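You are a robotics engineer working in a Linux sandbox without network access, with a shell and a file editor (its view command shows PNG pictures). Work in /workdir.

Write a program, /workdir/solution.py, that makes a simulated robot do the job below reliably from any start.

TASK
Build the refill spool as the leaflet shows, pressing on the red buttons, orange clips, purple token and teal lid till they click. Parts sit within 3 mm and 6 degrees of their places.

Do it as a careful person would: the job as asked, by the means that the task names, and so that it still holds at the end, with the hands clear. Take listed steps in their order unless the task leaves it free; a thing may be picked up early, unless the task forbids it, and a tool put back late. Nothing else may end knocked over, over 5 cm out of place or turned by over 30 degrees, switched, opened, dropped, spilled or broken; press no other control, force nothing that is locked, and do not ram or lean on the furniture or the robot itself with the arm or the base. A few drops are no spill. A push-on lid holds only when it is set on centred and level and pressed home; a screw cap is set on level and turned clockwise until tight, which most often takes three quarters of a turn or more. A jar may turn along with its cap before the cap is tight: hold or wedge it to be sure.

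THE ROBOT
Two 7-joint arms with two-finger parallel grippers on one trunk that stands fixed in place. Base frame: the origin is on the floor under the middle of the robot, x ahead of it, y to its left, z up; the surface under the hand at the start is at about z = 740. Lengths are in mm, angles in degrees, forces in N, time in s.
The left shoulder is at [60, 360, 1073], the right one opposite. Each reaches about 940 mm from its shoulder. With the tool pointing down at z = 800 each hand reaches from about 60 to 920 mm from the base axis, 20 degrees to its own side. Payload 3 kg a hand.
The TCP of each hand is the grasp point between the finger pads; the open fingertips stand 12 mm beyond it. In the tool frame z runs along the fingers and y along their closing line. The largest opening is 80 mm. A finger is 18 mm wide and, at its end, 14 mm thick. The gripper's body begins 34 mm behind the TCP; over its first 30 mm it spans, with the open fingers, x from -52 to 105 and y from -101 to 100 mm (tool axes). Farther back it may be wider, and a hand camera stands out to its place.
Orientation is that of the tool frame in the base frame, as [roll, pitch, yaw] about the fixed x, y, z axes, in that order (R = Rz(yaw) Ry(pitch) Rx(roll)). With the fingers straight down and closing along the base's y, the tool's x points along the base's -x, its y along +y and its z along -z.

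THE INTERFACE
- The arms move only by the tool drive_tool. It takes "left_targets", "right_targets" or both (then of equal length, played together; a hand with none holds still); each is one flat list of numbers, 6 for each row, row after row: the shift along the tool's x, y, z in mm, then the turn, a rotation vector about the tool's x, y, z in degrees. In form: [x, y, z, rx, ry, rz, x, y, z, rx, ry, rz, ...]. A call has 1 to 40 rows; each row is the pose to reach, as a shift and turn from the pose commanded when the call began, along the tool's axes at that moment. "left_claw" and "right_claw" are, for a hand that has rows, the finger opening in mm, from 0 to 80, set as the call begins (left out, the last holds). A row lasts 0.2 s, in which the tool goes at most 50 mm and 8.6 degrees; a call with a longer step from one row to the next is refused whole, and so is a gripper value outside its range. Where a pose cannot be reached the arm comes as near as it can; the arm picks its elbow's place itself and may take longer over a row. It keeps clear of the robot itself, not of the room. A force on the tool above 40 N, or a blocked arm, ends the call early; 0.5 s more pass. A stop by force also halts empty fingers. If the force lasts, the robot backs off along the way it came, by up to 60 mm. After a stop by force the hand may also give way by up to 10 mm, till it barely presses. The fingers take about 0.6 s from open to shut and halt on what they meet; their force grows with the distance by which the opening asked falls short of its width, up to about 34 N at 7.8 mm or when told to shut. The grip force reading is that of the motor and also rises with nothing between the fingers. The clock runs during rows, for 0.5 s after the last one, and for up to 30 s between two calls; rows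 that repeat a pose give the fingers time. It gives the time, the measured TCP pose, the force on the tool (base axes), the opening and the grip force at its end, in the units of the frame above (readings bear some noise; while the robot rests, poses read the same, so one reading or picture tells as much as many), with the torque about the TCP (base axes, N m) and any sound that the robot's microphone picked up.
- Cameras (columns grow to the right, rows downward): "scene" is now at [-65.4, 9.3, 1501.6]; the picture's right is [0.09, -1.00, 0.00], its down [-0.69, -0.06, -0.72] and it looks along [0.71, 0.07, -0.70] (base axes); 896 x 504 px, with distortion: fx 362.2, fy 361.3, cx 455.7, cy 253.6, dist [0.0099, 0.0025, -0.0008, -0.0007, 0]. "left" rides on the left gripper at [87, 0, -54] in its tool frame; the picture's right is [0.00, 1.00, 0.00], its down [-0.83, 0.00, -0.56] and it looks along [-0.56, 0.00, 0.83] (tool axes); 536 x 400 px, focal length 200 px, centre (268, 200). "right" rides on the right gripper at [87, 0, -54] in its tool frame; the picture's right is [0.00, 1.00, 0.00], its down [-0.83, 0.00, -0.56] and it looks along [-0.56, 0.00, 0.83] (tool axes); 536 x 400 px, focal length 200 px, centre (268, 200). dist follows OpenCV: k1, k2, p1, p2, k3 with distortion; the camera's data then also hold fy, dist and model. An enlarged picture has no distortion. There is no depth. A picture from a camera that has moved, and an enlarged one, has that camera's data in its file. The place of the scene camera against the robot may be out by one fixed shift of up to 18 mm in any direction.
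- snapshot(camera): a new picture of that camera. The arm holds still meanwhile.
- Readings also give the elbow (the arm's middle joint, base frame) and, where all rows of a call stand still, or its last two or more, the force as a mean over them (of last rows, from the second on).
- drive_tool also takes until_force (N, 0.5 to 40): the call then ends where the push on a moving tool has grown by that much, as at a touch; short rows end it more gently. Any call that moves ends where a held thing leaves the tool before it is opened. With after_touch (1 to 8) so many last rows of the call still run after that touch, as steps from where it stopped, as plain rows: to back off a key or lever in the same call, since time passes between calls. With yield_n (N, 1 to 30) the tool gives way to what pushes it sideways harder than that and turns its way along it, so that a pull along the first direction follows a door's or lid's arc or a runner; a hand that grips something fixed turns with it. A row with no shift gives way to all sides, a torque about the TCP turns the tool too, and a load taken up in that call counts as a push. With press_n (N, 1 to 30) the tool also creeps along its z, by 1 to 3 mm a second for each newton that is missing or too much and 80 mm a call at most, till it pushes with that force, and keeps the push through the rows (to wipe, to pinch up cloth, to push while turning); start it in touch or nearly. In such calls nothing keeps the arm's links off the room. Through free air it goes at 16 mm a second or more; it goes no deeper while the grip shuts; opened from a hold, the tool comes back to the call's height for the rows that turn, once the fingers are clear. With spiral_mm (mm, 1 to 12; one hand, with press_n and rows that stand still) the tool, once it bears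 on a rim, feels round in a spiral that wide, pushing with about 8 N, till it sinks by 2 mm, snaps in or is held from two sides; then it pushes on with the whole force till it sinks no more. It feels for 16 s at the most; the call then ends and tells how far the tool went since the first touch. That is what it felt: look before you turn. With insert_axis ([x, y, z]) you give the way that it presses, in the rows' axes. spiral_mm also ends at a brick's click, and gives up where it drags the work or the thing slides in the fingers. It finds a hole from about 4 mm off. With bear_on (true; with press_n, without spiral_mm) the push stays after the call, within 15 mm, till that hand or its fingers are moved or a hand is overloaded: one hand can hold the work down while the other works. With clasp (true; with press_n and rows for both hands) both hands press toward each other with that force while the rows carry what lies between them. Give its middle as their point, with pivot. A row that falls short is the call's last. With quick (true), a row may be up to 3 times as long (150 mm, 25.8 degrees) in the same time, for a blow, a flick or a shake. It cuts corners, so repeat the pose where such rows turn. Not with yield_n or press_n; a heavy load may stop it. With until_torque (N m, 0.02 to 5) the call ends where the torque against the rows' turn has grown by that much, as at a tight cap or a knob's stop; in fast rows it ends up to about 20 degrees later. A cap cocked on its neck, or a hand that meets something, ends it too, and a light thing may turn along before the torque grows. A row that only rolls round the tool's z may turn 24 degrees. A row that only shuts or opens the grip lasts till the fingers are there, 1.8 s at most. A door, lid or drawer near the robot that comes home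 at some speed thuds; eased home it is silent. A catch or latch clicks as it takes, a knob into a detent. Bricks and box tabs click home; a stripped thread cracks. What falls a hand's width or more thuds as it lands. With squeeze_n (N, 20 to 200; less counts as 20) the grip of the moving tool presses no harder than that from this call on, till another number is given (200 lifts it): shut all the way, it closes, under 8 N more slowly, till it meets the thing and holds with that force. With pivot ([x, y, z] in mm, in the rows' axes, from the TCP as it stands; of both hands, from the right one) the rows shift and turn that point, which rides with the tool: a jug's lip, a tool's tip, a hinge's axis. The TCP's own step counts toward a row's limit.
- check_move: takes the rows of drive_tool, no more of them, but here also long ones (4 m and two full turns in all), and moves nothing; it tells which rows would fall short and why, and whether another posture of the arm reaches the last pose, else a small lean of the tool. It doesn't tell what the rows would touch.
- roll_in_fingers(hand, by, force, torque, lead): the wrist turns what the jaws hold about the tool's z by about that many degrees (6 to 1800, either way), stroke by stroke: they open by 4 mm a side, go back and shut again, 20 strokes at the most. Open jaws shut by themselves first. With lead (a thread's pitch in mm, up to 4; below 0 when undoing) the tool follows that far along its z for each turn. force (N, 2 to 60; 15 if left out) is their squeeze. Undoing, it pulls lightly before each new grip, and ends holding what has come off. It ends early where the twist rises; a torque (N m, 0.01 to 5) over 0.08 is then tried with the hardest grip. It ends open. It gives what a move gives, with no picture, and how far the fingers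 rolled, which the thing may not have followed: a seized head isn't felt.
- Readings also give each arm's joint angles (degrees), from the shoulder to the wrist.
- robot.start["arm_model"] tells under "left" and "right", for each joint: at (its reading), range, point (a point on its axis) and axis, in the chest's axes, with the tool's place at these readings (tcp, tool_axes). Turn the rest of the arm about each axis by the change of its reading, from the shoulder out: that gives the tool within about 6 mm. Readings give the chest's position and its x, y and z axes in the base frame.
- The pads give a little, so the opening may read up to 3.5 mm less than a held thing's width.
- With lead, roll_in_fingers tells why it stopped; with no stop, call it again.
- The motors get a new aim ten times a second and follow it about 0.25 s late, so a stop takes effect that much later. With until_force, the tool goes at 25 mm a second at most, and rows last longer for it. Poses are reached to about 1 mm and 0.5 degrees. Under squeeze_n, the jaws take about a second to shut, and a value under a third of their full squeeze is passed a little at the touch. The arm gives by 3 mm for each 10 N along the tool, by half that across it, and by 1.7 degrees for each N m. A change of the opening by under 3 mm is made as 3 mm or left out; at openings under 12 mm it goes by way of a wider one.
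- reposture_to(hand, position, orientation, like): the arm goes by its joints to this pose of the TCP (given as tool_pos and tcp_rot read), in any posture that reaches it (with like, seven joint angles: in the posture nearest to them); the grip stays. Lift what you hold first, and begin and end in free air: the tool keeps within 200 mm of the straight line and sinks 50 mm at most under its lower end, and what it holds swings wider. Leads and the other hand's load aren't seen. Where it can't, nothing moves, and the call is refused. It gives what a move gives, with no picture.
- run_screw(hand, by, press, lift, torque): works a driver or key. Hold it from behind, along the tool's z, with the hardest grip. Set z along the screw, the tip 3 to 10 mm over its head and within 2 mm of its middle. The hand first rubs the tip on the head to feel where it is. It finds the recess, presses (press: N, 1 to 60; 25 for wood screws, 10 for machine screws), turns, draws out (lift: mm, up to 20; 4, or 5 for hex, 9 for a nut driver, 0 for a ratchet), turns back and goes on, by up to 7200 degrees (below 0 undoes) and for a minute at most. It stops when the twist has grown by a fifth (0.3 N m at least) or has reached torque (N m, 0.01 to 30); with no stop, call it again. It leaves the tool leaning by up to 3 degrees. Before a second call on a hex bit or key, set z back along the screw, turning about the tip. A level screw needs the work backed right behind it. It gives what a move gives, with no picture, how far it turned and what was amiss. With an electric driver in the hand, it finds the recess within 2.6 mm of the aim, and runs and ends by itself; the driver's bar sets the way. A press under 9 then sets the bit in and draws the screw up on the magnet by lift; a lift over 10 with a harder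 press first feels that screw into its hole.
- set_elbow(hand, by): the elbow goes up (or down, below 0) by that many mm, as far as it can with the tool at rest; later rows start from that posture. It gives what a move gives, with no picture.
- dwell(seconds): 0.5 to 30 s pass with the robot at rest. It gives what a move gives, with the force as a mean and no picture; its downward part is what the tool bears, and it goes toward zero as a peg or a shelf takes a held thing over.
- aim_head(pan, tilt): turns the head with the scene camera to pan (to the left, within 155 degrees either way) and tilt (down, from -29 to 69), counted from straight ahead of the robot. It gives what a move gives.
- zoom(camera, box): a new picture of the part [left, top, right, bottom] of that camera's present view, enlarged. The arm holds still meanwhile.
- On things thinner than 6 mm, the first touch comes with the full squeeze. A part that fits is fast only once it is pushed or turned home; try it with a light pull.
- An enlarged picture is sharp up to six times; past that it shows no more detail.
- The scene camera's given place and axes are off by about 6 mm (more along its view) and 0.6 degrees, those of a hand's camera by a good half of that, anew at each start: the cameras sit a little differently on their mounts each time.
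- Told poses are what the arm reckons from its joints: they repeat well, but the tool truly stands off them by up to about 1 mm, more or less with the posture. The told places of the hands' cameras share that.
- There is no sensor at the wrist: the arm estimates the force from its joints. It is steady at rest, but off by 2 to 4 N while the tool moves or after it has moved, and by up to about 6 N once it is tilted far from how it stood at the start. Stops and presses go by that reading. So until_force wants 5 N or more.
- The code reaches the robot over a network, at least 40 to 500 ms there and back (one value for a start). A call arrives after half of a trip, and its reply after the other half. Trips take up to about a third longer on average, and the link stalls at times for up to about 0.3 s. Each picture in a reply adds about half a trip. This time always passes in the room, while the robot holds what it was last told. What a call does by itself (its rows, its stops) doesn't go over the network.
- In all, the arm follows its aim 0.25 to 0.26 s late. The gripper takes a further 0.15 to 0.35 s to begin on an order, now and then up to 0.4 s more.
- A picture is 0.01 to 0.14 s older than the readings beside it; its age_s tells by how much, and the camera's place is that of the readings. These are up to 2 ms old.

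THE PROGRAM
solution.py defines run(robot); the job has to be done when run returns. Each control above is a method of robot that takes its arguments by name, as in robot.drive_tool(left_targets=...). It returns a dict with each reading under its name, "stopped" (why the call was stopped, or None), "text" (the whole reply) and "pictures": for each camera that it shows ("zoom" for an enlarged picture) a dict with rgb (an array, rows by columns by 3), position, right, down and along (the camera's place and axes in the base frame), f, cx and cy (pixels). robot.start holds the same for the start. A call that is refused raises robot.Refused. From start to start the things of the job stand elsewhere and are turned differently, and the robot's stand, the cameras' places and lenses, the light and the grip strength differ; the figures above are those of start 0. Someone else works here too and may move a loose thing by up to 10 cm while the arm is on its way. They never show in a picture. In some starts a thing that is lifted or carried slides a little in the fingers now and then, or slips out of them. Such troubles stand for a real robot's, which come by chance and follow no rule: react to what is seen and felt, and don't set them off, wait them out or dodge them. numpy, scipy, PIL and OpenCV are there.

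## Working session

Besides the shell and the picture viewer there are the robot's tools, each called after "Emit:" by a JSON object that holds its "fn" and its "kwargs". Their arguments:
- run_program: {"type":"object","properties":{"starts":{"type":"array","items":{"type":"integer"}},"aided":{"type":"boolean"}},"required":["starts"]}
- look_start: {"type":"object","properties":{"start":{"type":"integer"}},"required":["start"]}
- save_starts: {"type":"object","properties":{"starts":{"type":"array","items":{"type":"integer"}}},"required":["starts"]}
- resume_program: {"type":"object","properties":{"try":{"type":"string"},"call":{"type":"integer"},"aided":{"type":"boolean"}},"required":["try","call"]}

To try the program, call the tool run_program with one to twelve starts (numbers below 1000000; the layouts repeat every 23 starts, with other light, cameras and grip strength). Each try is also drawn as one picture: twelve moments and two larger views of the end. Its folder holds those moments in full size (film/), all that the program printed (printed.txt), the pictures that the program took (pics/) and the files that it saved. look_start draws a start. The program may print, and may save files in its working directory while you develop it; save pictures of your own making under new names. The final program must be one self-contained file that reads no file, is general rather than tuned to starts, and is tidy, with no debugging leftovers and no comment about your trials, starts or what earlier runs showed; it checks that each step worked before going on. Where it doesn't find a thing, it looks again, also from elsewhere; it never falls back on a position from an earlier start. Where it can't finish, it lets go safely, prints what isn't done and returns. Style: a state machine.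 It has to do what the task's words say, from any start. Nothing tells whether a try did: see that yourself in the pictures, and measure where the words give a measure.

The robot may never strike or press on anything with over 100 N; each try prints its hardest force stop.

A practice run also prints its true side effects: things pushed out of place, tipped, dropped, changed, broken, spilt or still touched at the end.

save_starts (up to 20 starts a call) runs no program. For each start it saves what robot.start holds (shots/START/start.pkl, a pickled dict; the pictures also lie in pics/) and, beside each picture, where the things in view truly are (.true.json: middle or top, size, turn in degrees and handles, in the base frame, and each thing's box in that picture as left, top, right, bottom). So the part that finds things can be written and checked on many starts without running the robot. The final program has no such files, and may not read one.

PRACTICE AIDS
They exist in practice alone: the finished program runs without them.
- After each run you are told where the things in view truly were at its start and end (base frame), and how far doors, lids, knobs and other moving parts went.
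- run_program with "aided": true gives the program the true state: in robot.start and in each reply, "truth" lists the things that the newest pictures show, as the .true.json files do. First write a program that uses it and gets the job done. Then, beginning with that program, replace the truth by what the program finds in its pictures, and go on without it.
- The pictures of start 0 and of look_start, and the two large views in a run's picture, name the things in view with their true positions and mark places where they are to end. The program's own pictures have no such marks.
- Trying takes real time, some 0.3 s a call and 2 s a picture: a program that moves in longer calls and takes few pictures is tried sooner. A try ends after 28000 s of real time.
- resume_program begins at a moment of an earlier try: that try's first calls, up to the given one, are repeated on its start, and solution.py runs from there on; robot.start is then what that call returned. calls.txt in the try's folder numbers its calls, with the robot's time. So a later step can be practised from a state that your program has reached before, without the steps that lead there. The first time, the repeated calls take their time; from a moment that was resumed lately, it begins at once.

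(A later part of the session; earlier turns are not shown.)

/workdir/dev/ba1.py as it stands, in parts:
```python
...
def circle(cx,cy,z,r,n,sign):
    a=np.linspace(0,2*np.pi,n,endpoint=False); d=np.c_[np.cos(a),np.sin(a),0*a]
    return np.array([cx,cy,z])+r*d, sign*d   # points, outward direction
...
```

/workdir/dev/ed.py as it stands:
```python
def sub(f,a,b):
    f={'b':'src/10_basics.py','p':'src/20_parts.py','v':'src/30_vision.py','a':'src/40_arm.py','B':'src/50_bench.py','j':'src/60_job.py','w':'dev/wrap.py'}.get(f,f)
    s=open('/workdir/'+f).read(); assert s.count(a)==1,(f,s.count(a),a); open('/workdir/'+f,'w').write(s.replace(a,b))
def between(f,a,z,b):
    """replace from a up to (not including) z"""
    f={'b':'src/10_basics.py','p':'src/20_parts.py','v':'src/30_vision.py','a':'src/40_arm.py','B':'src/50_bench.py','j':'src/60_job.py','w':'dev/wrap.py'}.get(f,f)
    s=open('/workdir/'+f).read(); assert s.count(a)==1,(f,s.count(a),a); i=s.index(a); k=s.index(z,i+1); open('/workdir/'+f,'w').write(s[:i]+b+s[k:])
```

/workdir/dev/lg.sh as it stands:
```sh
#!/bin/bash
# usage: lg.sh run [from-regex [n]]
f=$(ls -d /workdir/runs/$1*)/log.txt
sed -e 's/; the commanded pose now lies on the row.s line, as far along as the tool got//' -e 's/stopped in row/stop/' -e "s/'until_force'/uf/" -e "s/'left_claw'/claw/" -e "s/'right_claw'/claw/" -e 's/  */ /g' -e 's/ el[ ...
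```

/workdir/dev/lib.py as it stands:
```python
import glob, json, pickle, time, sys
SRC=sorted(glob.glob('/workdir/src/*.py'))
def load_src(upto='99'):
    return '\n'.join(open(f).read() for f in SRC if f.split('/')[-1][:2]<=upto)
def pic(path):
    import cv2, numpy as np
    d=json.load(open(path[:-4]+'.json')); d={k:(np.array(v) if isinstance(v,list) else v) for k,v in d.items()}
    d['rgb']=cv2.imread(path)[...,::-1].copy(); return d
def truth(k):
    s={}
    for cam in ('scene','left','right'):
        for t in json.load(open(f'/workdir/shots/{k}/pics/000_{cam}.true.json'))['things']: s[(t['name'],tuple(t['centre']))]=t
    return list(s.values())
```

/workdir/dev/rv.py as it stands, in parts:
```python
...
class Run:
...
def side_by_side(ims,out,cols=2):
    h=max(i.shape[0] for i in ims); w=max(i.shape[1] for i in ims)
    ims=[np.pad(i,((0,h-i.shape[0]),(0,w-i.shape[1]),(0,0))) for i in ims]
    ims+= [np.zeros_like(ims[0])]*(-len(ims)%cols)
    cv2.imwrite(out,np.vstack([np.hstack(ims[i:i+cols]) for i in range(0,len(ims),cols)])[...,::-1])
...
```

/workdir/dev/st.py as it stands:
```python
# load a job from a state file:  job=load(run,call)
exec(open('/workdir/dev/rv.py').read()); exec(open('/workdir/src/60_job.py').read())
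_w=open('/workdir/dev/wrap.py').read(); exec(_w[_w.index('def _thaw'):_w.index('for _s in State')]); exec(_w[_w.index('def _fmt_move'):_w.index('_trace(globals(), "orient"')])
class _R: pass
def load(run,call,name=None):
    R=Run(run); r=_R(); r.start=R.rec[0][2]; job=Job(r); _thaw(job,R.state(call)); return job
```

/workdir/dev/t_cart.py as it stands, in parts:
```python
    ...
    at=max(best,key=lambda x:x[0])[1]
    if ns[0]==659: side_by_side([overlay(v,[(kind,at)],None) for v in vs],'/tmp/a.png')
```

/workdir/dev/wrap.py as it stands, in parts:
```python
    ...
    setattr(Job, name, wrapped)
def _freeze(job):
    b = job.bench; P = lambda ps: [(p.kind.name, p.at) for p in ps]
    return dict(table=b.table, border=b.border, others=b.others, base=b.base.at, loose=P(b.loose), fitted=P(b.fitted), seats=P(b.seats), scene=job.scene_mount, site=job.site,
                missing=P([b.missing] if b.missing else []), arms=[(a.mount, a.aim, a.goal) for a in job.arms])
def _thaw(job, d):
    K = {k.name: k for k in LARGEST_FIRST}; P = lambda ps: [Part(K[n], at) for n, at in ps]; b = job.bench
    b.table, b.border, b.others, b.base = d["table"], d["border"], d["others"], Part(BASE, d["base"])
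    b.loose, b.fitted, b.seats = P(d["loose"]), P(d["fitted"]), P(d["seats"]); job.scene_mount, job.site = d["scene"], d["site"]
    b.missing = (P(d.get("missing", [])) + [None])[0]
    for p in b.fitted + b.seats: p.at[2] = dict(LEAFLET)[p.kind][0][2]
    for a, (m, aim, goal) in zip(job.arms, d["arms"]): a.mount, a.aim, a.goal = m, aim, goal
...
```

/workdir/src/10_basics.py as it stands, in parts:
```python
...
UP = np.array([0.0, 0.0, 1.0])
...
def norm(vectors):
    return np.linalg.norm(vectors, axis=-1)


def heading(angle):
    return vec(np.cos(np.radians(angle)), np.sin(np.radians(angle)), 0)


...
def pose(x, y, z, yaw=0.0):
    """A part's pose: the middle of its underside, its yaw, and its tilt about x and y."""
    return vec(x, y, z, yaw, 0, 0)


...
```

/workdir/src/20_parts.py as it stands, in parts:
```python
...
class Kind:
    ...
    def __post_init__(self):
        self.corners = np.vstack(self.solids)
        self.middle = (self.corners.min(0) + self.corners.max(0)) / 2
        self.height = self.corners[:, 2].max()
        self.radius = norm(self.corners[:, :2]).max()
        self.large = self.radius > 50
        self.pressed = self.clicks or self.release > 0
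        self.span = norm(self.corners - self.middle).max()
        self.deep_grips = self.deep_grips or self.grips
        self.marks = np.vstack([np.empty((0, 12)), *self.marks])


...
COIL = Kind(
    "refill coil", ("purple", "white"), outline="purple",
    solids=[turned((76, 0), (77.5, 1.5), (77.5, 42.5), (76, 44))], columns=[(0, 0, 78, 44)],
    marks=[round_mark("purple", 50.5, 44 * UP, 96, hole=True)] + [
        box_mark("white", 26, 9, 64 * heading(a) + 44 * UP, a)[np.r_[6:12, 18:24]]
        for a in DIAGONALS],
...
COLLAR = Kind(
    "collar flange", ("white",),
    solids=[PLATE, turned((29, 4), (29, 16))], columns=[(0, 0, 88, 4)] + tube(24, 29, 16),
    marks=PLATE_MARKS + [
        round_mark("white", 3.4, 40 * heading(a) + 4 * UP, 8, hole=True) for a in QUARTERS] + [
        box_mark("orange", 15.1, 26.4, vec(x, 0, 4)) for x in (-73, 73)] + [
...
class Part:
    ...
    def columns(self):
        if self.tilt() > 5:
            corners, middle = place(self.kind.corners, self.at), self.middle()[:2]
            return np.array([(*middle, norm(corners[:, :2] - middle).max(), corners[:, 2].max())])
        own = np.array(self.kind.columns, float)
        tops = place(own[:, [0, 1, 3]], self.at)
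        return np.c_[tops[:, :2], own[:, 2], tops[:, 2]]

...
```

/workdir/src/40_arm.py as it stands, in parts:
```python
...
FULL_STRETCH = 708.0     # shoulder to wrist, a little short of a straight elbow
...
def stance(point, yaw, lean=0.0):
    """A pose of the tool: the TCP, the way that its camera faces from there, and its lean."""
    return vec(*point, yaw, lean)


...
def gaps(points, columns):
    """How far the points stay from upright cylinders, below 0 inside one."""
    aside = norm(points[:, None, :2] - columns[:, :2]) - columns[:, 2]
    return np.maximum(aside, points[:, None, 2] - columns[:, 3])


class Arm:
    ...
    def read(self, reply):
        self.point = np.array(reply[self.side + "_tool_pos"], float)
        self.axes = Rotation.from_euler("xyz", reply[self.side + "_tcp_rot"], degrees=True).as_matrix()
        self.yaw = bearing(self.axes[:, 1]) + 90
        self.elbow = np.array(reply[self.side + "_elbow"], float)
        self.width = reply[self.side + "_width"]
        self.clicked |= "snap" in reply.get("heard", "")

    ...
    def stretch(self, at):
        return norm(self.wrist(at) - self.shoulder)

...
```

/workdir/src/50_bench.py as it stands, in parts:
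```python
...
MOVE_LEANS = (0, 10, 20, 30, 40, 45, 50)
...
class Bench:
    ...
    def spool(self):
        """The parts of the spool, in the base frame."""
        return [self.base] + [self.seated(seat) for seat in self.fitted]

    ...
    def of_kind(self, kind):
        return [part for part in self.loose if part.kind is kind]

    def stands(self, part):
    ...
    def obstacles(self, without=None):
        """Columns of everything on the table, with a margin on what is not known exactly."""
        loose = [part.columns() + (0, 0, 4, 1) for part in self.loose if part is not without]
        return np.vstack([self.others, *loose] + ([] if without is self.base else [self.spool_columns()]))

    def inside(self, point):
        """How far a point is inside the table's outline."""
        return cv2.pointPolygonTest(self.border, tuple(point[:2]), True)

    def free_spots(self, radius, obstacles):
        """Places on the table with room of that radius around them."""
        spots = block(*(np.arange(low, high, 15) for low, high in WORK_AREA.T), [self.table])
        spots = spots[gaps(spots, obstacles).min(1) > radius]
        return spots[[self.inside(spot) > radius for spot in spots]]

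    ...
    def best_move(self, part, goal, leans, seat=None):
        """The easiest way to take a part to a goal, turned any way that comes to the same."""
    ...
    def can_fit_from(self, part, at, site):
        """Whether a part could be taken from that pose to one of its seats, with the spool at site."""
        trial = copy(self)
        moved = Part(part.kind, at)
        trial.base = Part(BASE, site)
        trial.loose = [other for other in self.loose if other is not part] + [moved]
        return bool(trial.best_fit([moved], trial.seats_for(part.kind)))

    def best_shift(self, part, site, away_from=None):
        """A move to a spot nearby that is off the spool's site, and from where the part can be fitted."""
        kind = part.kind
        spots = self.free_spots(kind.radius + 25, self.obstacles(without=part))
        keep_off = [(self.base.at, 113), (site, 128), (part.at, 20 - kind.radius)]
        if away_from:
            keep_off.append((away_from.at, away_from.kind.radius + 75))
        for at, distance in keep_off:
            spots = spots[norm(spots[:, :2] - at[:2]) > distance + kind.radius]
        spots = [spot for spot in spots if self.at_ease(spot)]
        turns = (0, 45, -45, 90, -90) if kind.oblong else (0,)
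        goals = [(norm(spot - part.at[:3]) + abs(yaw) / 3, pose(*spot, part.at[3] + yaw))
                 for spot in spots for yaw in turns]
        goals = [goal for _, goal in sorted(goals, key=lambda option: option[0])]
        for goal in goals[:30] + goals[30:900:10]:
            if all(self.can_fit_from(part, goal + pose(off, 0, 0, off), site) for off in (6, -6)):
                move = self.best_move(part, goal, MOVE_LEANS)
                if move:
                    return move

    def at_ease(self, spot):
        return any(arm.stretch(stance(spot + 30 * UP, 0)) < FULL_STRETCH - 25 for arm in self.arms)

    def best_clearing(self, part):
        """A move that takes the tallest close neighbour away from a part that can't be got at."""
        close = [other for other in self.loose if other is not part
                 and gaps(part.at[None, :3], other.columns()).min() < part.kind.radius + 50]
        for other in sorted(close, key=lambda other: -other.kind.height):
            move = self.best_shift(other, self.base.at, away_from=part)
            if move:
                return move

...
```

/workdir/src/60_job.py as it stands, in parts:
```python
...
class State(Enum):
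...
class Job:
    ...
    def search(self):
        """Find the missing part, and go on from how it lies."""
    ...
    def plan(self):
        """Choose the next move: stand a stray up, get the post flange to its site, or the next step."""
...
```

Emit:
{"fn": "run_program", "kwargs": {"starts": [34,48,50,51]}}

```text
start 34: the program ran to its end; ended at 1594 s after 878 calls; force stops 0; side effects: none; picture: runs/025_start34/film.png
truly, at the start (base frame, mm): post flange middle [764.0, 91.0, 771.0], turned -112.0 degrees; hub stave middle [614.0, 254.0, 763.0], turned -112.0 degrees; hub stave middle [596.0, 313.0, 763.0], turned -84.0 degrees; hub stave middle [722.0, 444.0, 763.0], turned -88.0 degrees; hub stave middle [649.0, 361.0, 763.0], turned -93.0 degrees; refill coil middle [787.0, 329.0, 762.0], turned -96.0 degrees; collar flange middle [803.0, -145.0, 748.0], turned -85.0 degrees; drier sleeve middle [731.0, 508.0, 771.0], turned -117.0 degrees; silica gel cartridge middle [936.0, 501.0, 766.0], turned -117.0 degrees; lock button middle [593.0, 132.0, 746.0], turned -97.0 degrees; lock button middle [591.0, 72.0, 746.0], turned -68.0 degrees; lock button middle [595.0, -11.0, 746.0], turned -115.0 degrees; lock button middle [621.0, -144.0, 746.0], turned -120.0 degrees; vented lid middle [896.0, -327.0, 746.0], turned -70.0 degrees; strand clip middle [586.0, -228.0, 746.0], turned -115.0 degrees; strand clip middle [673.0, -199.0, 746.0], turned -113.0 degrees
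truly, at the end (base frame, mm): post flange middle [704.0, 33.0, 771.0], turned -82.0 degrees; hub stave middle [699.0, 69.0, 767.0], turned 97.0 degrees; hub stave middle [709.0, -4.0, 767.0], turned -81.0 degrees; hub stave middle [741.0, 38.0, 767.0], turned 8.0 degrees; hub stave middle [667.0, 27.0, 767.0], turned -171.0 degrees; refill coil middle [704.0, 32.0, 766.0], turned -80.0 degrees; collar flange middle [705.0, 33.0, 798.0], turned -81.0 degrees; drier sleeve middle [705.0, 33.0, 785.0], turned -124.0 degrees; silica gel cartridge middle [705.0, 33.0, 784.0], turned -123.0 degrees; lock button middle [698.0, 72.0, 801.0], turned -106.0 degrees; lock button middle [744.0, 38.0, 801.0], turned -29.0 degrees; lock button middle [664.0, 27.0, 801.0], turned -172.0 degrees; lock button middle [710.0, -7.0, 801.0], turned -111.0 degrees; vented lid middle [705.0, 33.0, 819.0], turned -82.0 degrees; strand clip middle [694.0, 105.0, 801.0], turned -81.0 degrees; strand clip middle [716.0, -39.0, 801.0], turned -82.0 degrees
Setback: test drop
Setback: test drop
Setback: test drop
Setback: test drop
Setback: test drop
Setback: test drop
fitted 16 of 16

start 48: the program ran to its end; ended at 650 s after 365 calls; force stops 0; side effects: none; picture: runs/025_start48/film.png
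truly, at the start (base frame, mm): post flange middle [800.0, 81.0, 771.0], turned -78.0 degrees; hub stave middle [608.0, 162.0, 763.0], turned -78.0 degrees; hub stave middle [632.0, 287.0, 763.0], turned -78.0 degrees; hub stave middle [617.0, 351.0, 763.0], turned -89.0 degrees; hub stave middle [611.0, 438.0, 763.0], turned -60.0 degrees; refill coil middle [773.0, 307.0, 762.0], turned -81.0 degrees; collar flange middle [805.0, -141.0, 748.0], turned -95.0 degrees; drier sleeve middle [727.0, 508.0, 771.0], turned -118.0 degrees; silica gel cartridge middle [821.0, 482.0, 766.0], turned -103.0 degrees; lock button middle [661.0, 76.0, 746.0], turned -114.0 degrees; lock button middle [654.0, -55.0, 746.0], turned -66.0 degrees; lock button middle [671.0, -101.0, 746.0], turned -61.0 degrees; lock button middle [592.0, -54.0, 746.0], turned -75.0 degrees; vented lid middle [816.0, -312.0, 746.0], turned -58.0 degrees; strand clip middle [714.0, -265.0, 746.0], turned -126.0 degrees; strand clip middle [603.0, -248.0, 746.0], turned -93.0 degrees
truly, at the end (base frame, mm): post flange middle [729.0, 47.0, 771.0], turned -64.0 degrees; hub stave middle [712.0, 80.0, 767.0], turned 116.0 degrees; hub stave middle [695.0, 31.0, 767.0], turned -154.0 degrees; hub stave middle [745.0, 14.0, 767.0], turned -63.0 degrees; hub stave middle [762.0, 63.0, 767.0], turned 26.0 degrees; refill coil middle [729.0, 47.0, 766.0], turned -64.0 degrees; collar flange middle [869.0, -176.0, 748.0], turned -94.0 degrees; drier sleeve middle [727.0, 508.0, 771.0], turned -118.0 degrees; silica gel cartridge middle [821.0, 482.0, 766.0], turned -103.0 degrees; lock button middle [586.0, 73.0, 746.0], turned -114.0 degrees; lock button middle [647.0, -84.0, 746.0], turned -103.0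 degrees; lock button middle [671.0, -101.0, 746.0], turned -61.0 degrees; lock button middle [592.0, -54.0, 746.0], turned -75.0 degrees; vented lid middle [815.0, -360.0, 746.0], turned -58.0 degrees; strand clip middle [714.0, -265.0, 746.0], turned -126.0 degrees; strand clip middle [603.0, -248.0, 746.0], turned -93.0 degrees
Setback: test drop
Setback: test drop
Setback: the collar flange has been moved
Setback: no way was found to go on
Setback: no way was found to go on
Setback: no way was found to go on
Setback: no way was found to go on
Not done: collar flange, lock button, lock button, lock button, lock button, drier sleeve, silica gel cartridge, vented lid, purple token, strand clip, strand clip
fitted 5 of 16

start 50: the program ran to its end; ended at 1650 s after 993 calls; force stops 0; side effects: none; picture: runs/025_start50/film.png
truly, at the start (base frame, mm): post flange middle [794.0, 88.0, 771.0], turned -99.0 degrees; hub stave middle [646.0, 186.0, 763.0], turned -69.0 degrees; hub stave middle [625.0, 258.0, 763.0], turned -75.0 degrees; hub stave middle [653.0, 336.0, 763.0], turned -103.0 degrees; hub stave middle [674.0, 477.0, 763.0], turned -115.0 degrees; refill coil middle [859.0, 292.0, 762.0], turned -87.0 degrees; collar flange middle [782.0, -138.0, 748.0], turned -102.0 degrees; drier sleeve middle [758.0, 440.0, 771.0], turned -126.0 degrees; silica gel cartridge middle [868.0, 522.0, 766.0], turned -94.0 degrees; lock button middle [631.0, 65.0, 746.0], turned -85.0 degrees; lock button middle [643.0, 2.0, 746.0], turned -83.0 degrees; lock button middle [649.0, -141.0, 746.0], turned -66.0 degrees; lock button middle [605.0, -59.0, 746.0], turned -78.0 degrees; vented lid middle [796.0, -343.0, 746.0], turned -60.0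 degrees; strand clip middle [705.0, -275.0, 746.0], turned -113.0 degrees; strand clip middle [661.0, -299.0, 746.0], turned -60.0 degrees
truly, at the end (base frame, mm): post flange middle [707.0, 46.0, 771.0], turned -67.0 degrees; hub stave middle [692.0, 80.0, 767.0], turned 113.0 degrees; hub stave middle [740.0, 61.0, 767.0], turned 23.0 degrees; hub stave middle [722.0, 12.0, 767.0], turned -66.0 degrees; hub stave middle [673.0, 32.0, 767.0], turned -157.0 degrees; refill coil middle [706.0, 46.0, 766.0], turned -67.0 degrees; collar flange middle [707.0, 46.0, 798.0], turned -67.0 degrees; drier sleeve middle [707.0, 46.0, 785.0], turned -133.0 degrees; silica gel cartridge middle [708.0, 46.0, 784.0], turned -101.0 degrees; lock button middle [670.0, 30.0, 801.0], turned 179.0 degrees; lock button middle [691.0, 83.0, 801.0], turned -59.0 degrees; lock button middle [743.0, 62.0, 801.0], turned 95.0 degrees; lock button middle [722.0, 9.0, 801.0], turned -31.0 degrees; vented lid middle [707.0, 46.0, 819.0], turned -68.0 degrees; strand clip middle [678.0, 114.0, 801.0], turned -65.0 degrees; strand clip middle [735.0, -21.0, 801.0], turned -68.0 degrees
Setback: test drop
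Setback: test drop
Setback: the hub stave does not go into its place
Setback: test drop
Setback: test drop
Setback: test drop
Setback: the lock button is not where it was seen
Setback: test drop
Setback: test drop
fitted 16 of 16

start 51: the program ran to its end; ended at 599 s after 358 calls; force stops 0; side effects: none; picture: runs/025_start51/film.png
truly, at the start (base frame, mm): post flange middle [787.0, 117.0, 771.0], turned -99.0 degrees; hub stave middle [617.0, 247.0, 763.0], turned -93.0 degrees; hub stave middle [638.0, 173.0, 763.0], turned -63.0 degrees; hub stave middle [613.0, 332.0, 763.0], turned -71.0 degrees; hub stave middle [647.0, 480.0, 763.0], turned -100.0 degrees; refill coil middle [805.0, 324.0, 762.0], turned -79.0 degrees; collar flange middle [786.0, -151.0, 748.0], turned -93.0 degrees; drier sleeve middle [755.0, 485.0, 771.0], turned -61.0 degrees; silica gel cartridge middle [858.0, 524.0, 766.0], turned -90.0 degrees; lock button middle [650.0, -20.0, 746.0], turned -89.0 degrees; lock button middle [721.0, -33.0, 746.0], turned -66.0 degrees; lock button middle [659.0, 37.0, 746.0], turned -111.0 degrees; lock button middle [588.0, -154.0, 746.0], turned -57.0 degrees; vented lid middle [932.0, -249.0, 746.0], turned -88.0 degrees; strand clip middle [665.0, -144.0, 746.0], turned -81.0 degrees; strand clip middle [629.0, -281.0, 746.0], turned -58.0 degrees
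truly, at the end (base frame, mm): post flange middle [709.0, 89.0, 771.0], turned -99.0 degrees; hub stave middle [673.0, 94.0, 767.0], turned 171.0 degrees; hub stave middle [715.0, 125.0, 767.0], turned 81.0 degrees; hub stave middle [745.0, 83.0, 767.0], turned -8.0 degrees; hub stave middle [704.0, 52.0, 767.0], turned -100.0 degrees; refill coil middle [708.0, 88.0, 766.0], turned -99.0 degrees; collar flange middle [709.0, 89.0, 798.0], turned -99.0 degrees; drier sleeve middle [755.0, 485.0, 771.0], turned -61.0 degrees; silica gel cartridge middle [858.0, 524.0, 766.0], turned -90.0 degrees; lock button middle [650.0, -20.0, 746.0], turned -89.0 degrees; lock button middle [721.0, -33.0, 746.0], turned -66.0 degrees; lock button middle [738.0, 59.0, 800.0], turned -132.0 degrees; lock button middle [703.0, 49.0, 801.0], turned -66.0 degrees; vented lid middle [932.0, -249.0, 746.0], turned -88.0 degrees; strand clip middle [665.0, -144.0, 746.0], turned -81.0 degrees; strand clip middle [629.0, -281.0, 746.0], turned -58.0 degrees
Setback: test drop
Setback: test drop
Setback: no way was found to go on
Setback: no way was found to go on
Setback: no way was found to go on
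Setback: no way was found to go on
Not done: lock button, lock button, lock button, drier sleeve, silica gel cartridge, vented lid, purple token, strand clip, strand clip
fitted 7 of 16
```

```bash
cd /workdir; W=260 dev/lg.sh 025_start48 "has been moved" 60 | grep -v "^ #" | head -14; grep take_stock runs/025_start48/log.txt | tail -1; echo; W=240 dev/lg.sh 025_start51 "DROP lock" 300 | grep -v "^ #\|locate: spool" | head -30
```

```text
 SETBACK the collar flange has been moved
== recover #319 t571 collar flange
== survey #321 t573 collar flange
== search #321 t573 
 locate: spool q0.83 [729.5 47.04 740.3 -64.12] d [ 1.77 -0.11 0. -0.05] 
 leads: [[859.0, -175.0, 746.0], [785.0, 26.0, 794.0], [646.0, 40.0, 794.0]] 
 vantages: right [[807.0, -175.0, 896.0, 180.0, 0.0], [839.0, -230.0, 896.0, 270.0, 0.0], [829.0, -193.0, 896.0, 0.0, 0.0]] 
 recognise: at [ 858.97 -174.7 746.3 ] -> [ 868.45 -175.43 740.24 265.44 0.06 -0.06] tilt 0 mid [ 868.45 -175.44 748.24] q [np.float64(0.91), np.float64(0.96), np.float64(0.82)] proud inf (3.9s)
== survey #333 t594 
 locate: spool q0.85 [729.37 46.97 740.3 -64.12] d [ 1.64 -0.18 0. -0.05] 
== plan #337 t606 
 plan: State.PICK vented lid [ 813.89 -311.69 740.3 1.53] right grip(255,0,0) w56 lean 0+0 -> [ 815. -360. 740.3 1.53] seat=False cost 1.1 (2.6s)
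== pick #337 t606 vented lid
 locate: vented lid q0.99 [ 814.27 -311.84 740.3 1.53] d [ 0.38 -0.15 0. 0. ] 
  take_stock: slee(732,509,0) cart(825,482,0) butt(592,-53,0) butt(671,-100,0) toke(710,-308,0) clip(602,-246,87) clip(713,-264,54) butt(587,74,0) butt(647,-83,0) flan(868,-175,265) lid(813,-359,1) 

DROP lock button at [ 29.48 -29.12 80.7 ] k 22
 SETBACK test drop
== recover #321 t548 lock button
== survey #324 t551 lock button
== search #324 t551 
 leads: [[739.0, 57.0, 801.0]] 
 vantages: left [[783.0, 83.0, 951.0, 30.0, 0.0], [713.0, 102.0, 951.0, 120.0, 0.0], [713.0, 13.0, 951.0, 240.0, 0.0]] 
 refine: lock button q0.00 [747.64 81.8 795.3 -23.9 0. 0. ] d [0. 0. 0. 0. 0. 0.] 
 refine: lock button q0.00 [747.64 81.8 801.3 -23.9 0. 0. ] d [0. 0. 0. 0. 0. 0.] 
 recognise: at [738.61 57.38 801.3 ] -> [737.44 57.78 795.36 180. -0.54 0.01] tilt 1 mid [737.44 57.85 801.86] q [np.float64(1.0), np.float64(0.91), np.float64(0.98)] proud inf (1.2s)
== survey #338 t573 
== plan #342 t580 
 SETBACK no way was found to go on
== recover #342 t580 
== survey #344 t584 
== plan #346 t584 
 best_site: [665. 105. 741.3 -68.9] 
 SETBACK no way was found to go on
== recover #346 t584 
== survey #348 t589 
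== plan #350 t589 
 best_site: [665. 105. 741.3 -68.9] 
 SETBACK no way was found to go on
== recover #350 t589 
== survey #352 t594 
== plan #354 t594 
 best_site: [665. 105. 741.3 -68.9] 
 SETBACK no way was found to go on
== recover #354 t594 
== survey #356 t598 
```

```bash
cd /workdir; grep -h "SETBACK" runs/0{1[4-9],2[0-5]}*/log.txt | sed -e 's/: stopped.*//' -e 's/by .* mm//' | sort | uniq -c | sort -rn; ls dev; cat > dev/t_48.py <<'E'
exec(open('/workdir/dev/st.py').read())
job=load('025_start48',356); b=job.bench
part=b.of_kind(COLLAR)[0]; kind=COLLAR
print(b.base.at, part.at, [(p.kind.name,p.at[:2]) for p in b.loose])
print(b.others[np.argsort(norm(b.others[:,:2]-part.at[:2]))[:5]])
for room in (25,15,8):
    spots=b.free_spots(88+room,b.obstacles(without=part)); spots=spots[norm(spots[:,:2]-part.at[:2])<150]
    for s in spots:
        print(room,s[:2],round(norm(s[:2]-b.base.at[:2])),b.at_ease(s),[b.can_fit_from(part,pose(*s,part.at[3])+pose(o,0,0,o),b.base.at) for o in (0,6,-6)], bool(b.best_move(part,pose(*s,part.at[3]),MOVE_LEANS)))
    print()
E
python3 dev/t_48.py | head -70
```

```text
     41   SETBACK the left hand did not get where it was sent
     36   SETBACK no way was found to go on
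     35   SETBACK test drop
     11   SETBACK the collar flange is not where it was seen
      5   SETBACK the lock button has slid in the fingers
      4   SETBACK the left hand was stopped
      2   SETBACK the strand clip has slid in the fingers
      2   SETBACK the silica gel cartridge is not where it was seen
      2   SETBACK the silica gel cartridge has slid in the fingers
      2   SETBACK the right hand was stopped on its way
      2   SETBACK the right hand was stopped
      2   SETBACK the lock button has been moved
      2   SETBACK the left hand was stopped on its way
      2   SETBACK the hub stave does not go into its place
      2   SETBACK the collar flange has been moved
      2   SETBACK a part has slipped out of the left hand
      1   SETBACK the vented lid is not where it was seen
      1   SETBACK the vented lid has been moved
      1   SETBACK the strand clip has been moved
      1   SETBACK the spool is not where it was seen
      1   SETBACK the silica gel cartridge is not home: 21.6 mm
      1   SETBACK the silica gel cartridge is not home: 2.0 mm
      1   SETBACK the refill coil has slid in the fingers
      1   SETBACK the purple token is not where it was seen
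      1   SETBACK the purple token has been moved
      1   SETBACK the lock button is not where it was seen
      1   SETBACK the lock button is not between the fingers
      1   SETBACK the hub stave is not where it was seen
      1   SETBACK the fingers met something over the refill coil
      1   SETBACK the fingers met something over the lock button
      1   SETBACK the collar flange does not go into its place
ba1.py
ba2.py
ba3.py
base0.py
build.py
cals0.pkl
cams_collar.pkl
cams_post.pkl
chk.py
ed.py
exp_park.py
hold.py
lg.sh
lib.py
meas.py
mont.py
mv.py
ov.py
press.py
rv.py
sb.sh
st.py
t1.py
t2.py
t3.py
t_cart.py
t_check.py
t_hold.py
t_mask.py
t_plan.py
t_post.py
t_scene.py
t_stray.py
wrap.py
x_drop.py
x_topple.py
x_twist.py
[727.73  47.15 740.3  -64.07   0.     0.  ] [ 868.02 -175.64  740.3   265.35    0.      0.  ] [('drier sleeve', array([731.95, 509.01])), ('silica gel cartridge', array([824.72, 481.86])), ('lock button', array([592.13, -53.33])), ('lock button', array([ 670.52, -100.4 ])), ('purple token', array([ 709.81, -307.84])), ('strand clip', array([ 602.22, -246.5 ])), ('strand clip', array([ 712.46, -264.58])), ('lock button', array([587.08,  74.06])), ('lock button', array([646.93, -83.28])), ('collar flange', array([ 868.02, -175.64])), ('vented lid', array([ 812.71, -359.59]))]
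[[ 924.   -24.     8.  1140.3]
 [ 936.   -24.     8.  1140.3]
 [ 948.   -24.     8.  1140.3]
 [ 924.   -12.     8.  1140.3]
 [ 936.   -12.     8.  1140.3]]
25 [ 785. -150.] 205 True [True, True, True] True
25 [ 800. -165.] 224 False [True, True, True] True
25 [ 800. -150.] 210 False [True, True, True] True
25 [ 815. -180.] 243 False [True, True, True] True
25 [ 815. -165.] 229 False [True, True, True] True
25 [ 815. -150.] 216 False [True, True, True] True
25 [ 815. -135.] 202 False [True, True, True] True
25 [ 830. -210.] 277 False [True, True, True] True
25 [ 830. -195.] 263 False [True, True, True] True
25 [ 830. -180.] 249 False [True, True, True] True
25 [ 830. -165.] 236 False [True, True, True] True
25 [ 830. -150.] 222 False [True, True, True] True
25 [ 830. -135.] 209 False [True, False, True] True
25 [ 845. -210.] 283 False [True, True, True] True
25 [ 845. -195.] 269 False [True, False, True] True
25 [ 845. -180.] 256 False [True, False, True] True
25 [ 845. -165.] 242 False [False, False, True] True
25 [ 845. -150.] 229 False [False, False, True] True
25 [ 845. -135.] 217 False [False, False, False] True
25 [ 845. -120.] 204 False [False, False, False] True
25 [ 860. -210.] 289 False [False, False, False] True
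25 [ 860. -195.] 276 False [False, False, False] True
25 [ 860. -180.] 263 False [False, False, False] True
25 [ 860. -165.] 250 False [False, False, False] True
25 [ 860. -150.] 237 False [False, False, False] True
25 [ 860. -135.] 225 False [False, False, False] True
25 [ 875. -225.] 309 False [False, False, False] True
25 [ 875. -210.] 296 False [False, False, False] True
25 [ 875. -195.] 283 False [False, False, False] True
25 [ 875. -180.] 271 False [False, False, False] True
25 [ 875. -165.] 258 False [False, False, False] True
25 [ 875. -150.] 246 False [False, False, False] True
25 [ 875. -135.] 234 False [False, False, False] True
25 [ 890. -225.] 317 False [False, False, False] True
25 [ 890. -210.] 304 False [False, False, False] True
25 [ 890. -195.] 291 False [False, False, False] True
25 [ 890. -180.] 279 False [False, False, False] True
25 [ 890. -165.] 267 False [False, False, False] True
25 [ 890. -150.] 255 False [False, False, False] True
25 [ 905. -240.] 337 False [False, False, False] True
25 [ 905. -225.] 325 False [False, False, False] True
25 [ 905. -210.] 312 False [False, False, False] True
25 [ 905. -195.] 300 False [False, False, False] True
25 [ 905. -180.] 288 False [False, False, False] True
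25 [ 905. -165.] 276 False [False, False, False] True
25 [ 905. -150.] 265 False [False, False, False] False
25 [ 920. -255.] 358 False [False, False, False] True
25 [ 920. -240.] 346 False [False, False, False] True
25 [ 920. -225.] 333 False [False, False, False] True
25 [ 920. -210.] 321 False [False, False, False] True
25 [ 920. -195.] 309 False [False, False, False] False
25 [ 920. -180.] 298 False [False, False, False] False
25 [ 920. -165.] 286 False [False, False, False] False
25 [ 920. -150.] 275 False [False, False, False] False
25 [ 935. -270.] 379 False [False, False, False] False
25 [ 935. -255.] 366 False [False, False, False] False
25 [ 935. -240.] 354 False [False, False, False] False
25 [ 935. -225.] 342 False [False, False, False] False
25 [ 935. -210.] 330 False [False, False, False] False
25 [ 935. -195.] 319 False [False, False, False] False
25 [ 935. -180.] 308 False [False, False, False] False
25 [ 935. -165.] 297 False [False, False, False] False
25 [ 935. -150.] 286 False [False, False, False] False
25 [ 950. -300.] 412 False [False, False, False] FalseTraceback (most recent call last):
  File "/workdir/dev/t_48.py", line 9, in <module>
    print(room,s[:2],round(norm(s[:2]-b.base.at[:2])),b.at_ease(s),[b.can_fit_from(part,pose(*s,part.at[3])+pose(o,0,0,o),b.base.at) for o in (0,6,-6)], bool(b.best_move(part,pose(*s,part.at[3]),MOVE_LEANS)))
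    ~~~~~^^^^^^^^^^^^^^^^^^^^^^^^^^^^^^^^^^^^^^^^^^^^^^^^^^^^^^^^^^^^^^^^^^^^^^^^^^^^^^^^^^^^^^^^^^^^^^^^^^^^^^^^^^^^^^^^^^^^^^^^^^^^^^^^^^^^^^^^^^^^^^^^^^^^^^^^^^^^^^^^^^^^^^^^^^^^^^^^^^^^^^^^^^^^^^^^^^^^^^^
BrokenPipeError: [Errno 32] Broken pipe
```

```bash
cd /workdir; cat dev/t_plan.py; cat > /tmp/mv.py <<'E'
import glob,re,numpy as np
for f in sorted(glob.glob('/workdir/runs/0*/log.txt')):
    L=open(f).read().split('\n'); stock=None; last=None; pend=None; st=0
    for l in L:
        if 'take_stock:' in l:
            new=[(n,float(x),float(y),float(a)) for n,x,y,a in re.findall(r'(\w+)\((-?\d+),(-?\d+),(-?\d+)\)',l)]
            if pend and stock:
                gone=[o for o in stock if not any(o[0]==n[0] and np.hypot(o[1]-n[1],o[2]-n[2])<12 for n in new)]
                came=[n for n in new if not any(o[0]==n[0] and np.hypot(o[1]-n[1],o[2]-n[2])<12 for o in stock)]
                if len(gone)==1 and len(came)==1:
                    g,c=gone[0],came[0]; print(f.split('/')[3],st,g,c,'d %.0f'%np.hypot(g[1]-c[1],g[2]-c[2]),'nearest %.0f'%min(np.hypot(c[1]-n[1],c[2]-n[2]) for n in new+[('',0,0)] if n is not c))
            stock=new; pend=None
        if 'plan:' in l: st+=1
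        if 'SETBACK' in l and ('not where' in l or 'been moved' in l or 'met something' in l): pend=l
E
python3 /tmp/mv.py
```

```text
exec(open('/workdir/dev/lib.py').read()); exec(load_src('60'))
np.set_printoptions(precision=1,suppress=True,linewidth=200)
def draw(view,parts,k=1):
    im=cv2.resize(view.rgb.clip(0,255).astype(np.uint8),None,fx=k,fy=k,interpolation=cv2.INTER_CUBIC)
    for p in parts:
        P,_,_=edges(view,p.kind,p.at)
        for u,v in (view.project(place(P,p.at))+.5)*k-.5: cv2.circle(im,(int(round(u)),int(round(v))),0 if k<2 else 1,(255,255,0) if p.kind.colours[0]!='white' else (255,0,0),-1)
    return im
import os
class R: pass
if __name__=='__main__':
  for k in map(int,sys.argv[1:]):
    r=R(); r.start=pickle.load(open(f'/workdir/shots/{k}/start.pkl','rb')); job=Job(r); b=job.bench
    tiles=[pic(f'/workdir/runs/007_start{k}/pics/00{j}_zoom.png') for j in (3,4)]
    v=mosaic(tiles,np.zeros(6)); t0=time.time()
    b.find_flanges(v); fl=[b.base]+b.loose; T=truth(k)
    seen=[(sighting(v,f,10)[0],f) for f in fl]
    for f in fl:
        t=[t for t in T if t['name']==f.kind.name][0]; assert norm(f.at[:2]-t['centre'][:2])<40 and abs(wrap(f.at[3]-t['yaw']))<5,(f.at,t); f.at=pose(*t['centre'][:2],740,t['yaw'])
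    m,q=calibrate(seen,np.zeros(6),(15,15,15,.5,.5,.5),np.zeros(6))
    v=mosaic(tiles,m); t1=time.time(); b.take_stock(v); b.map_table(v); t2=time.time()
    e=[]
    for p in b.loose:
        c=[t for t in T if t['name']==p.kind.name]
        if c:
            t=min(c,key=lambda t:norm(t['centre'][:2]-p.at[:2])); at=p.at[:2]-(3.2*heading(p.at[3])[:2] if p.kind is STAVE else 0)
            e.append((norm(at-t['centre'][:2]),abs(wrap(p.at[3]-t['yaw'],p.kind.symmetry)) if p.kind.symmetry else 0))
    print('START',k,m,'q%.2f'%q,'n',len(b.loose),'maxerr',np.max(e,0),'%.1f %.1f'%(t1-t0,t2-t1),'others',len(b.others),np.unique(b.others[:,3]))
    im=draw(v,b.loose+[b.base])
    for c in b.others: cv2.circle(im,tuple(int(x) for x in v.project(vec(c[0],c[1],740))),2,(0,255,0),-1)
    cv2.imwrite(f'/workdir/pics/s{k}.png',im[...,::-1])
    out=[]
    for i in range(30):
        t0=time.time(); s=job.plan(); m=job.move
        if s!=State.PICK: out.append(str(s)); break
        out.append(f"{m.part.kind.name.split()[-1][:4]}:{m.arm.side[0]}{m.lean or ''}"+('' if m.seat else f"->{m.goal[[0,1,3]]}")+f"/{m.cost:.0f}"+(f"({time.time()-t0:.0f}s)" if time.time()-t0>2 else ''))
        if 'ROUTE' in os.environ:
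            a=m.arm; a.goal=a.unwound(m.stance_at(m.part.at)); job.held=pose(*(m.part.at[:3]-a.goal[:3])@spin(a.goal[3]),m.part.at[3]-a.goal[3]); k_=m.part.kind
            t0=time.time(); w=b.route(m,job.held,job.stance_to_put(raised(m.goal,k_.entry+(45 if k_.radius<50 else 10) if m.seat else 15)))
            L=np.array([x[:3]+spin(x[3])@job.held[:3] for x in w]); print('     ',out[-1],(L[::2,2]-740).round(),'%.1fs'%(time.time()-t0),'%.0f'%max(a.stretch(x) for x in w))
            cv2.polylines(im,[v.project(L*(1,1,0)+(0,0,740)).astype(np.int32)],False,(255,255,0) if m.seat else (255,0,255),1); cv2.imwrite(f'/workdir/pics/s{k}.png',im[...,::-1])
        if m.seat: b.loose.remove(m.part); b.seats.remove(m.seat); b.fitted.append(m.seat)
        else: m.part.at=m.goal
    print('   ',' '.join(out))
018_start1 7 ('coil', 792.0, 310.0, 31.0) ('coil', 750.0, 372.0, 31.0) d 75 nearest 126
019_start11 0 ('butt', 603.0, 135.0, 0.0) ('stav', 652.0, 115.0, 272.0) d 53 nearest 65
020_start10 2 ('butt', 625.0, 47.0, 0.0) ('butt', 689.0, 25.0, 0.0) d 68 nearest 107
020_start23 16 ('lid', 912.0, -300.0, 46.0) ('lid', 904.0, -212.0, -13.0) d 88 nearest 191
020_start24 20 ('clip', 616.0, -166.0, 105.0) ('clip', 630.0, -247.0, 65.0) d 82 nearest 69
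020_start28 1 ('butt', 659.0, 37.0, 0.0) ('butt', 745.0, -6.0, 0.0) d 96 nearest 35
024_start32 29 ('toke', 621.0, -28.0, 150.0) ('toke', 650.0, -106.0, 30.0) d 83 nearest 82
025_start48 12 ('flan', 804.0, -141.0, 265.0) ('flan', 868.0, -176.0, 265.0) d 73 nearest 146
```

```bash
cd /workdir; cat > /tmp/e.py <<'E'
exec(open('/workdir/dev/ed.py').read())
between('B','''    def best_shift(self, part, site, away_from=None):''','''    def best_clearing(self, part):''','''    def best_shift(self, part, site, away_from=None):
        """A move to a spot nearby that is off the spool's site, and from where the part can be fitted."""
        kind = part.kind
        for room in (25, 6):
            spots = self.free_spots(kind.radius + room, self.obstacles(without=part))
            keep_off = [(self.base.at, 88 + room), (site, 88 + max(kind.berth + 6, 1.6 * room)),
                        (part.at, 20 - kind.radius)]
            if away_from:
                keep_off.append((away_from.at, away_from.kind.radius + 50 + room))
            for at, distance in keep_off:
                spots = spots[norm(spots[:, :2] - at[:2]) > distance + kind.radius]
            turns = (0, 45, -45, 90, -90) if kind.oblong else (0,)
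            goals = [pose(*spot, part.at[3] + yaw) for spot in spots if self.at_ease(spot, room) for yaw in turns]
            goals.sort(key=lambda goal: norm((goal - part.at)[:3]) + abs(goal[3] - part.at[3]) / 3)
            for goal in goals[:30] + goals[30:900:10]:
                if all(self.can_fit_from(part, goal + pose(off, 0, 0, off), site) for off in (room / 4, -room / 4)):
                    move = self.best_move(part, goal, MOVE_LEANS)
                    if move:
                        return move

    def at_ease(self, spot, spare=25):
        return any(arm.stretch(stance(spot + 30 * UP, 0)) < FULL_STRETCH - spare for arm in self.arms)

''')
sub('B','''        return [part for part in self.loose
                if gaps(site[None, :3], part.columns()).min() < 88 + (6 if part.kind.height > 15 else 24)]''','''        return [part for part in self.loose if gaps(site[None, :3], part.columns()).min() < 88 + part.kind.berth]''')
sub('p','''        self.large = self.radius > 50
''','''        self.large = self.radius > 50
        self.berth = 6 if self.height > 15 else 24      # room that it needs beside the spool
''')
E
python3 /tmp/e.py; cat > dev/t_sim.py <<'E'
# planner-level simulation with one displaced target:  t_sim.py seed samples layout...
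exec(open('/workdir/dev/st.py').read())
exec(_w[_w.index('def _freeze'):_w.index('def _thaw')])
import copy as _c
def first_pick(k):
    for d in sorted(glob.glob('/workdir/runs/02*_start*'),reverse=True)+sorted(glob.glob('/workdir/runs/01[89]*_start*'),reverse=True):
        if int(d.split('start')[1].split('_')[0])%23==k and os.path.exists(d+'/log.txt'):
            m=re.search(r'== pick #(\d+)',open(d+'/log.txt').read())
            if m and os.path.exists(f'{d}/state_{m.group(1)}.pkl') and '== measure #0' in open(d+'/log.txt').read():
                job=load(d,int(m.group(1)))
                if len(job.bench.loose)==16: return job,d
def step(job,rng):
    b=job.bench
    try: s=job.plan()
    except Setback: return 'noway'
    if s is State.DONE: return 'done'
    return 'move'
def do(job,rng):
    b,m=job.bench,job.move
    if m.seat: b.loose.remove(m.part); b.seats.remove(m.seat); b.fitted.append(m.seat)
    else: m.part.at=pose(*m.goal[:2]+rng.normal(0,0.8,2),b.table,m.goal[3]+rng.normal(0,1))
def displaced(b,part,rng):
    obst=b.obstacles(without=part)
    for _ in range(50):
        at=part.at+pose(*(rng.uniform(60,100)*heading(rng.uniform(0,360))),rng.uniform(-40,40)*(part.kind.oblong))
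        if b.inside(at)>part.kind.radius+10 and gaps(at[None,:3],obst).min()>part.kind.radius+5 and min(norm((at[:3]-a.shoulder)[:2]) for a in b.arms)<900: return at
if __name__=='__main__':
  rng=np.random.default_rng(int(sys.argv[1])); N=int(sys.argv[2])
  for k in map(int,sys.argv[3:]):
    job,d=first_pick(k); job.site=None; snaps=[]; t0=time.time()
    while True:
        snap=_c.deepcopy(_freeze(job)); r=step(job,rng)
        if r!='move' or len(snaps)>40: break
        b=job.bench; snap['site']=job.site
        snaps.append((snap,-1 if job.move.part is b.base else b.loose.index(job.move.part),job.move.seat is not None)); do(job,rng)
    print('layout',k,d[14:],r,len(snaps),'steps %.0fs'%(time.time()-t0),flush=True)
    for i,(snap,idx,seat) in enumerate(snaps):
        for n in range(N*(2 if idx<0 or snap['loose'][idx][0] in (COIL.name,COLLAR.name) else 1)):
            _thaw(job,_c.deepcopy(snap)); b=job.bench; part=b.base if idx<0 else b.loose[idx]
            at=displaced(b,part,rng)
            if at is None: continue
            old=part.at; part.at=at; case=_c.deepcopy(_freeze(job)); t0=time.time(); bad=0; count=0; extra=0; worst=0
            while True:
                t1=time.time(); r=step(job,rng); count+=1; worst=max(worst,time.time()-t1)
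                if r=='noway':
                    bad+=1
                    if bad>1: break
                    continue
                if r=='done' or count>40: break
                extra+=not job.move.seat; do(job,rng)
                if seat and not extra and part not in b.loose: r='done'; break
            if r!='done' or extra>6 or worst>25:
                f=f'/tmp/case_{sys.argv[1]}_{k}_{i}_{n}.pkl'; pickle.dump((d,case),open(f,'wb'))
                print('  ',r,'step',i,part.kind.name,old[:2].round(),'->',at[:4].round(),'next',b.seats[0].kind.name if b.seats else '','extra',extra,'worst %.0fs'%worst,f,flush=True)
E
export OMP_NUM_THREADS=1; (python3 dev/t_sim.py 1 2 0 1 2 3 4 5 > /tmp/sim_a.txt 2>&1 &) ; (python3 dev/t_sim.py 1 2 6 7 8 9 10 11 > /tmp/sim_b.txt 2>&1 &); sleep 500; cat /tmp/sim_a.txt /tmp/sim_b.txt
```

```text
layout 0 022_start46 done 20 steps 9s
layout 1 022_start47 done 20 steps 8s
layout 2 025_start48 done 18 steps 7s
layout 3 023_start26 done 19 steps 6s
layout 4 025_start50 done 20 steps 9s
layout 5 025_start51 done 20 steps 8s
   done step 10 lock button [651. -22.] -> [714. -11. 741.   0.] next  extra 4 worst 75s /tmp/case_1_5_10_1.pkl
layout 6 023_start29 done 19 steps 8s
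layout 7 024_start30 done 19 steps 7s
   noway step 7 collar flange [ 830. -122.] -> [ 910. -164.  740.  265.] next collar flange extra 1 worst 5s /tmp/case_1_7_7_0.pkl
   noway step 7 collar flange [ 830. -122.] -> [885. -45. 740. 265.] next collar flange extra 0 worst 6s /tmp/case_1_7_7_2.pkl
layout 8 024_start31 done 19 steps 9s
layout 9 024_start32 done 18 steps 6s
layout 10 024_start33 done 21 steps 9s
   noway step 16 vented lid [ 902. -305.] -> [ 951. -248.  740.  -28.] next vented lid extra 0 worst 30s /tmp/case_1_10_16_1.pkl
layout 11 025_start34 done 19 steps 7s
```

```bash
cd /workdir; cat > dev/t_case.py <<'E'
exec(open('/workdir/dev/st.py').read())
def case(f):
    d,c=pickle.load(open(f,'rb')); R=Run(d); r=_R(); r.start=R.rec[0][2]; job=Job(r); _thaw(job,c); return job
def draw(b,extra=()):
    im=np.full((620,1250,3),255,np.uint8); P=lambda p:(int(700-p[1]),int(1100-p[0]))
    cv2.polylines(im,[np.array([P(p) for p in b.border])],True,(0,0,0))
    for c in b.others: cv2.circle(im,P(c),int(c[2]),(150,150,150),-1)
    for p in b.spool()+b.loose:
        for c in p.columns(): cv2.circle(im,P(c),int(c[2]),(255,0,0) if p in b.loose else (0,0,255),1)
        if p in b.loose: cv2.putText(im,p.kind.name.split()[-1][:4],P(p.at),0,0.4,(0,100,0))
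    for a in b.arms:
        for r in (800,850,900): cv2.circle(im,P(a.shoulder),r,(200,200,0),1)
    return im[:, :]
if __name__=='__main__':
    ims=[]
    for f in sys.argv[1:]:
        job=case(f); ims.append(cv2.resize(draw(job.bench),None,fx=.6,fy=.6,interpolation=cv2.INTER_AREA))
    side_by_side(ims,'/tmp/a.png')
E
python3 dev/t_case.py /tmp/case_1_5_10_1.pkl /tmp/case_1_7_7_0.pkl /tmp/case_1_7_7_2.pkl /tmp/case_1_10_16_1.pkl; cat /tmp/sim_a.txt /tmp/sim_b.txt | tail -5; pgrep -f t_sim
```

```text
layout 8 024_start31 done 19 steps 9s
layout 9 024_start32 done 18 steps 6s
layout 10 024_start33 done 21 steps 9s
   noway step 16 vented lid [ 902. -305.] -> [ 951. -248.  740.  -28.] next vented lid extra 0 worst 30s /tmp/case_1_10_16_1.pkl
layout 11 025_start34 done 19 steps 7s
```

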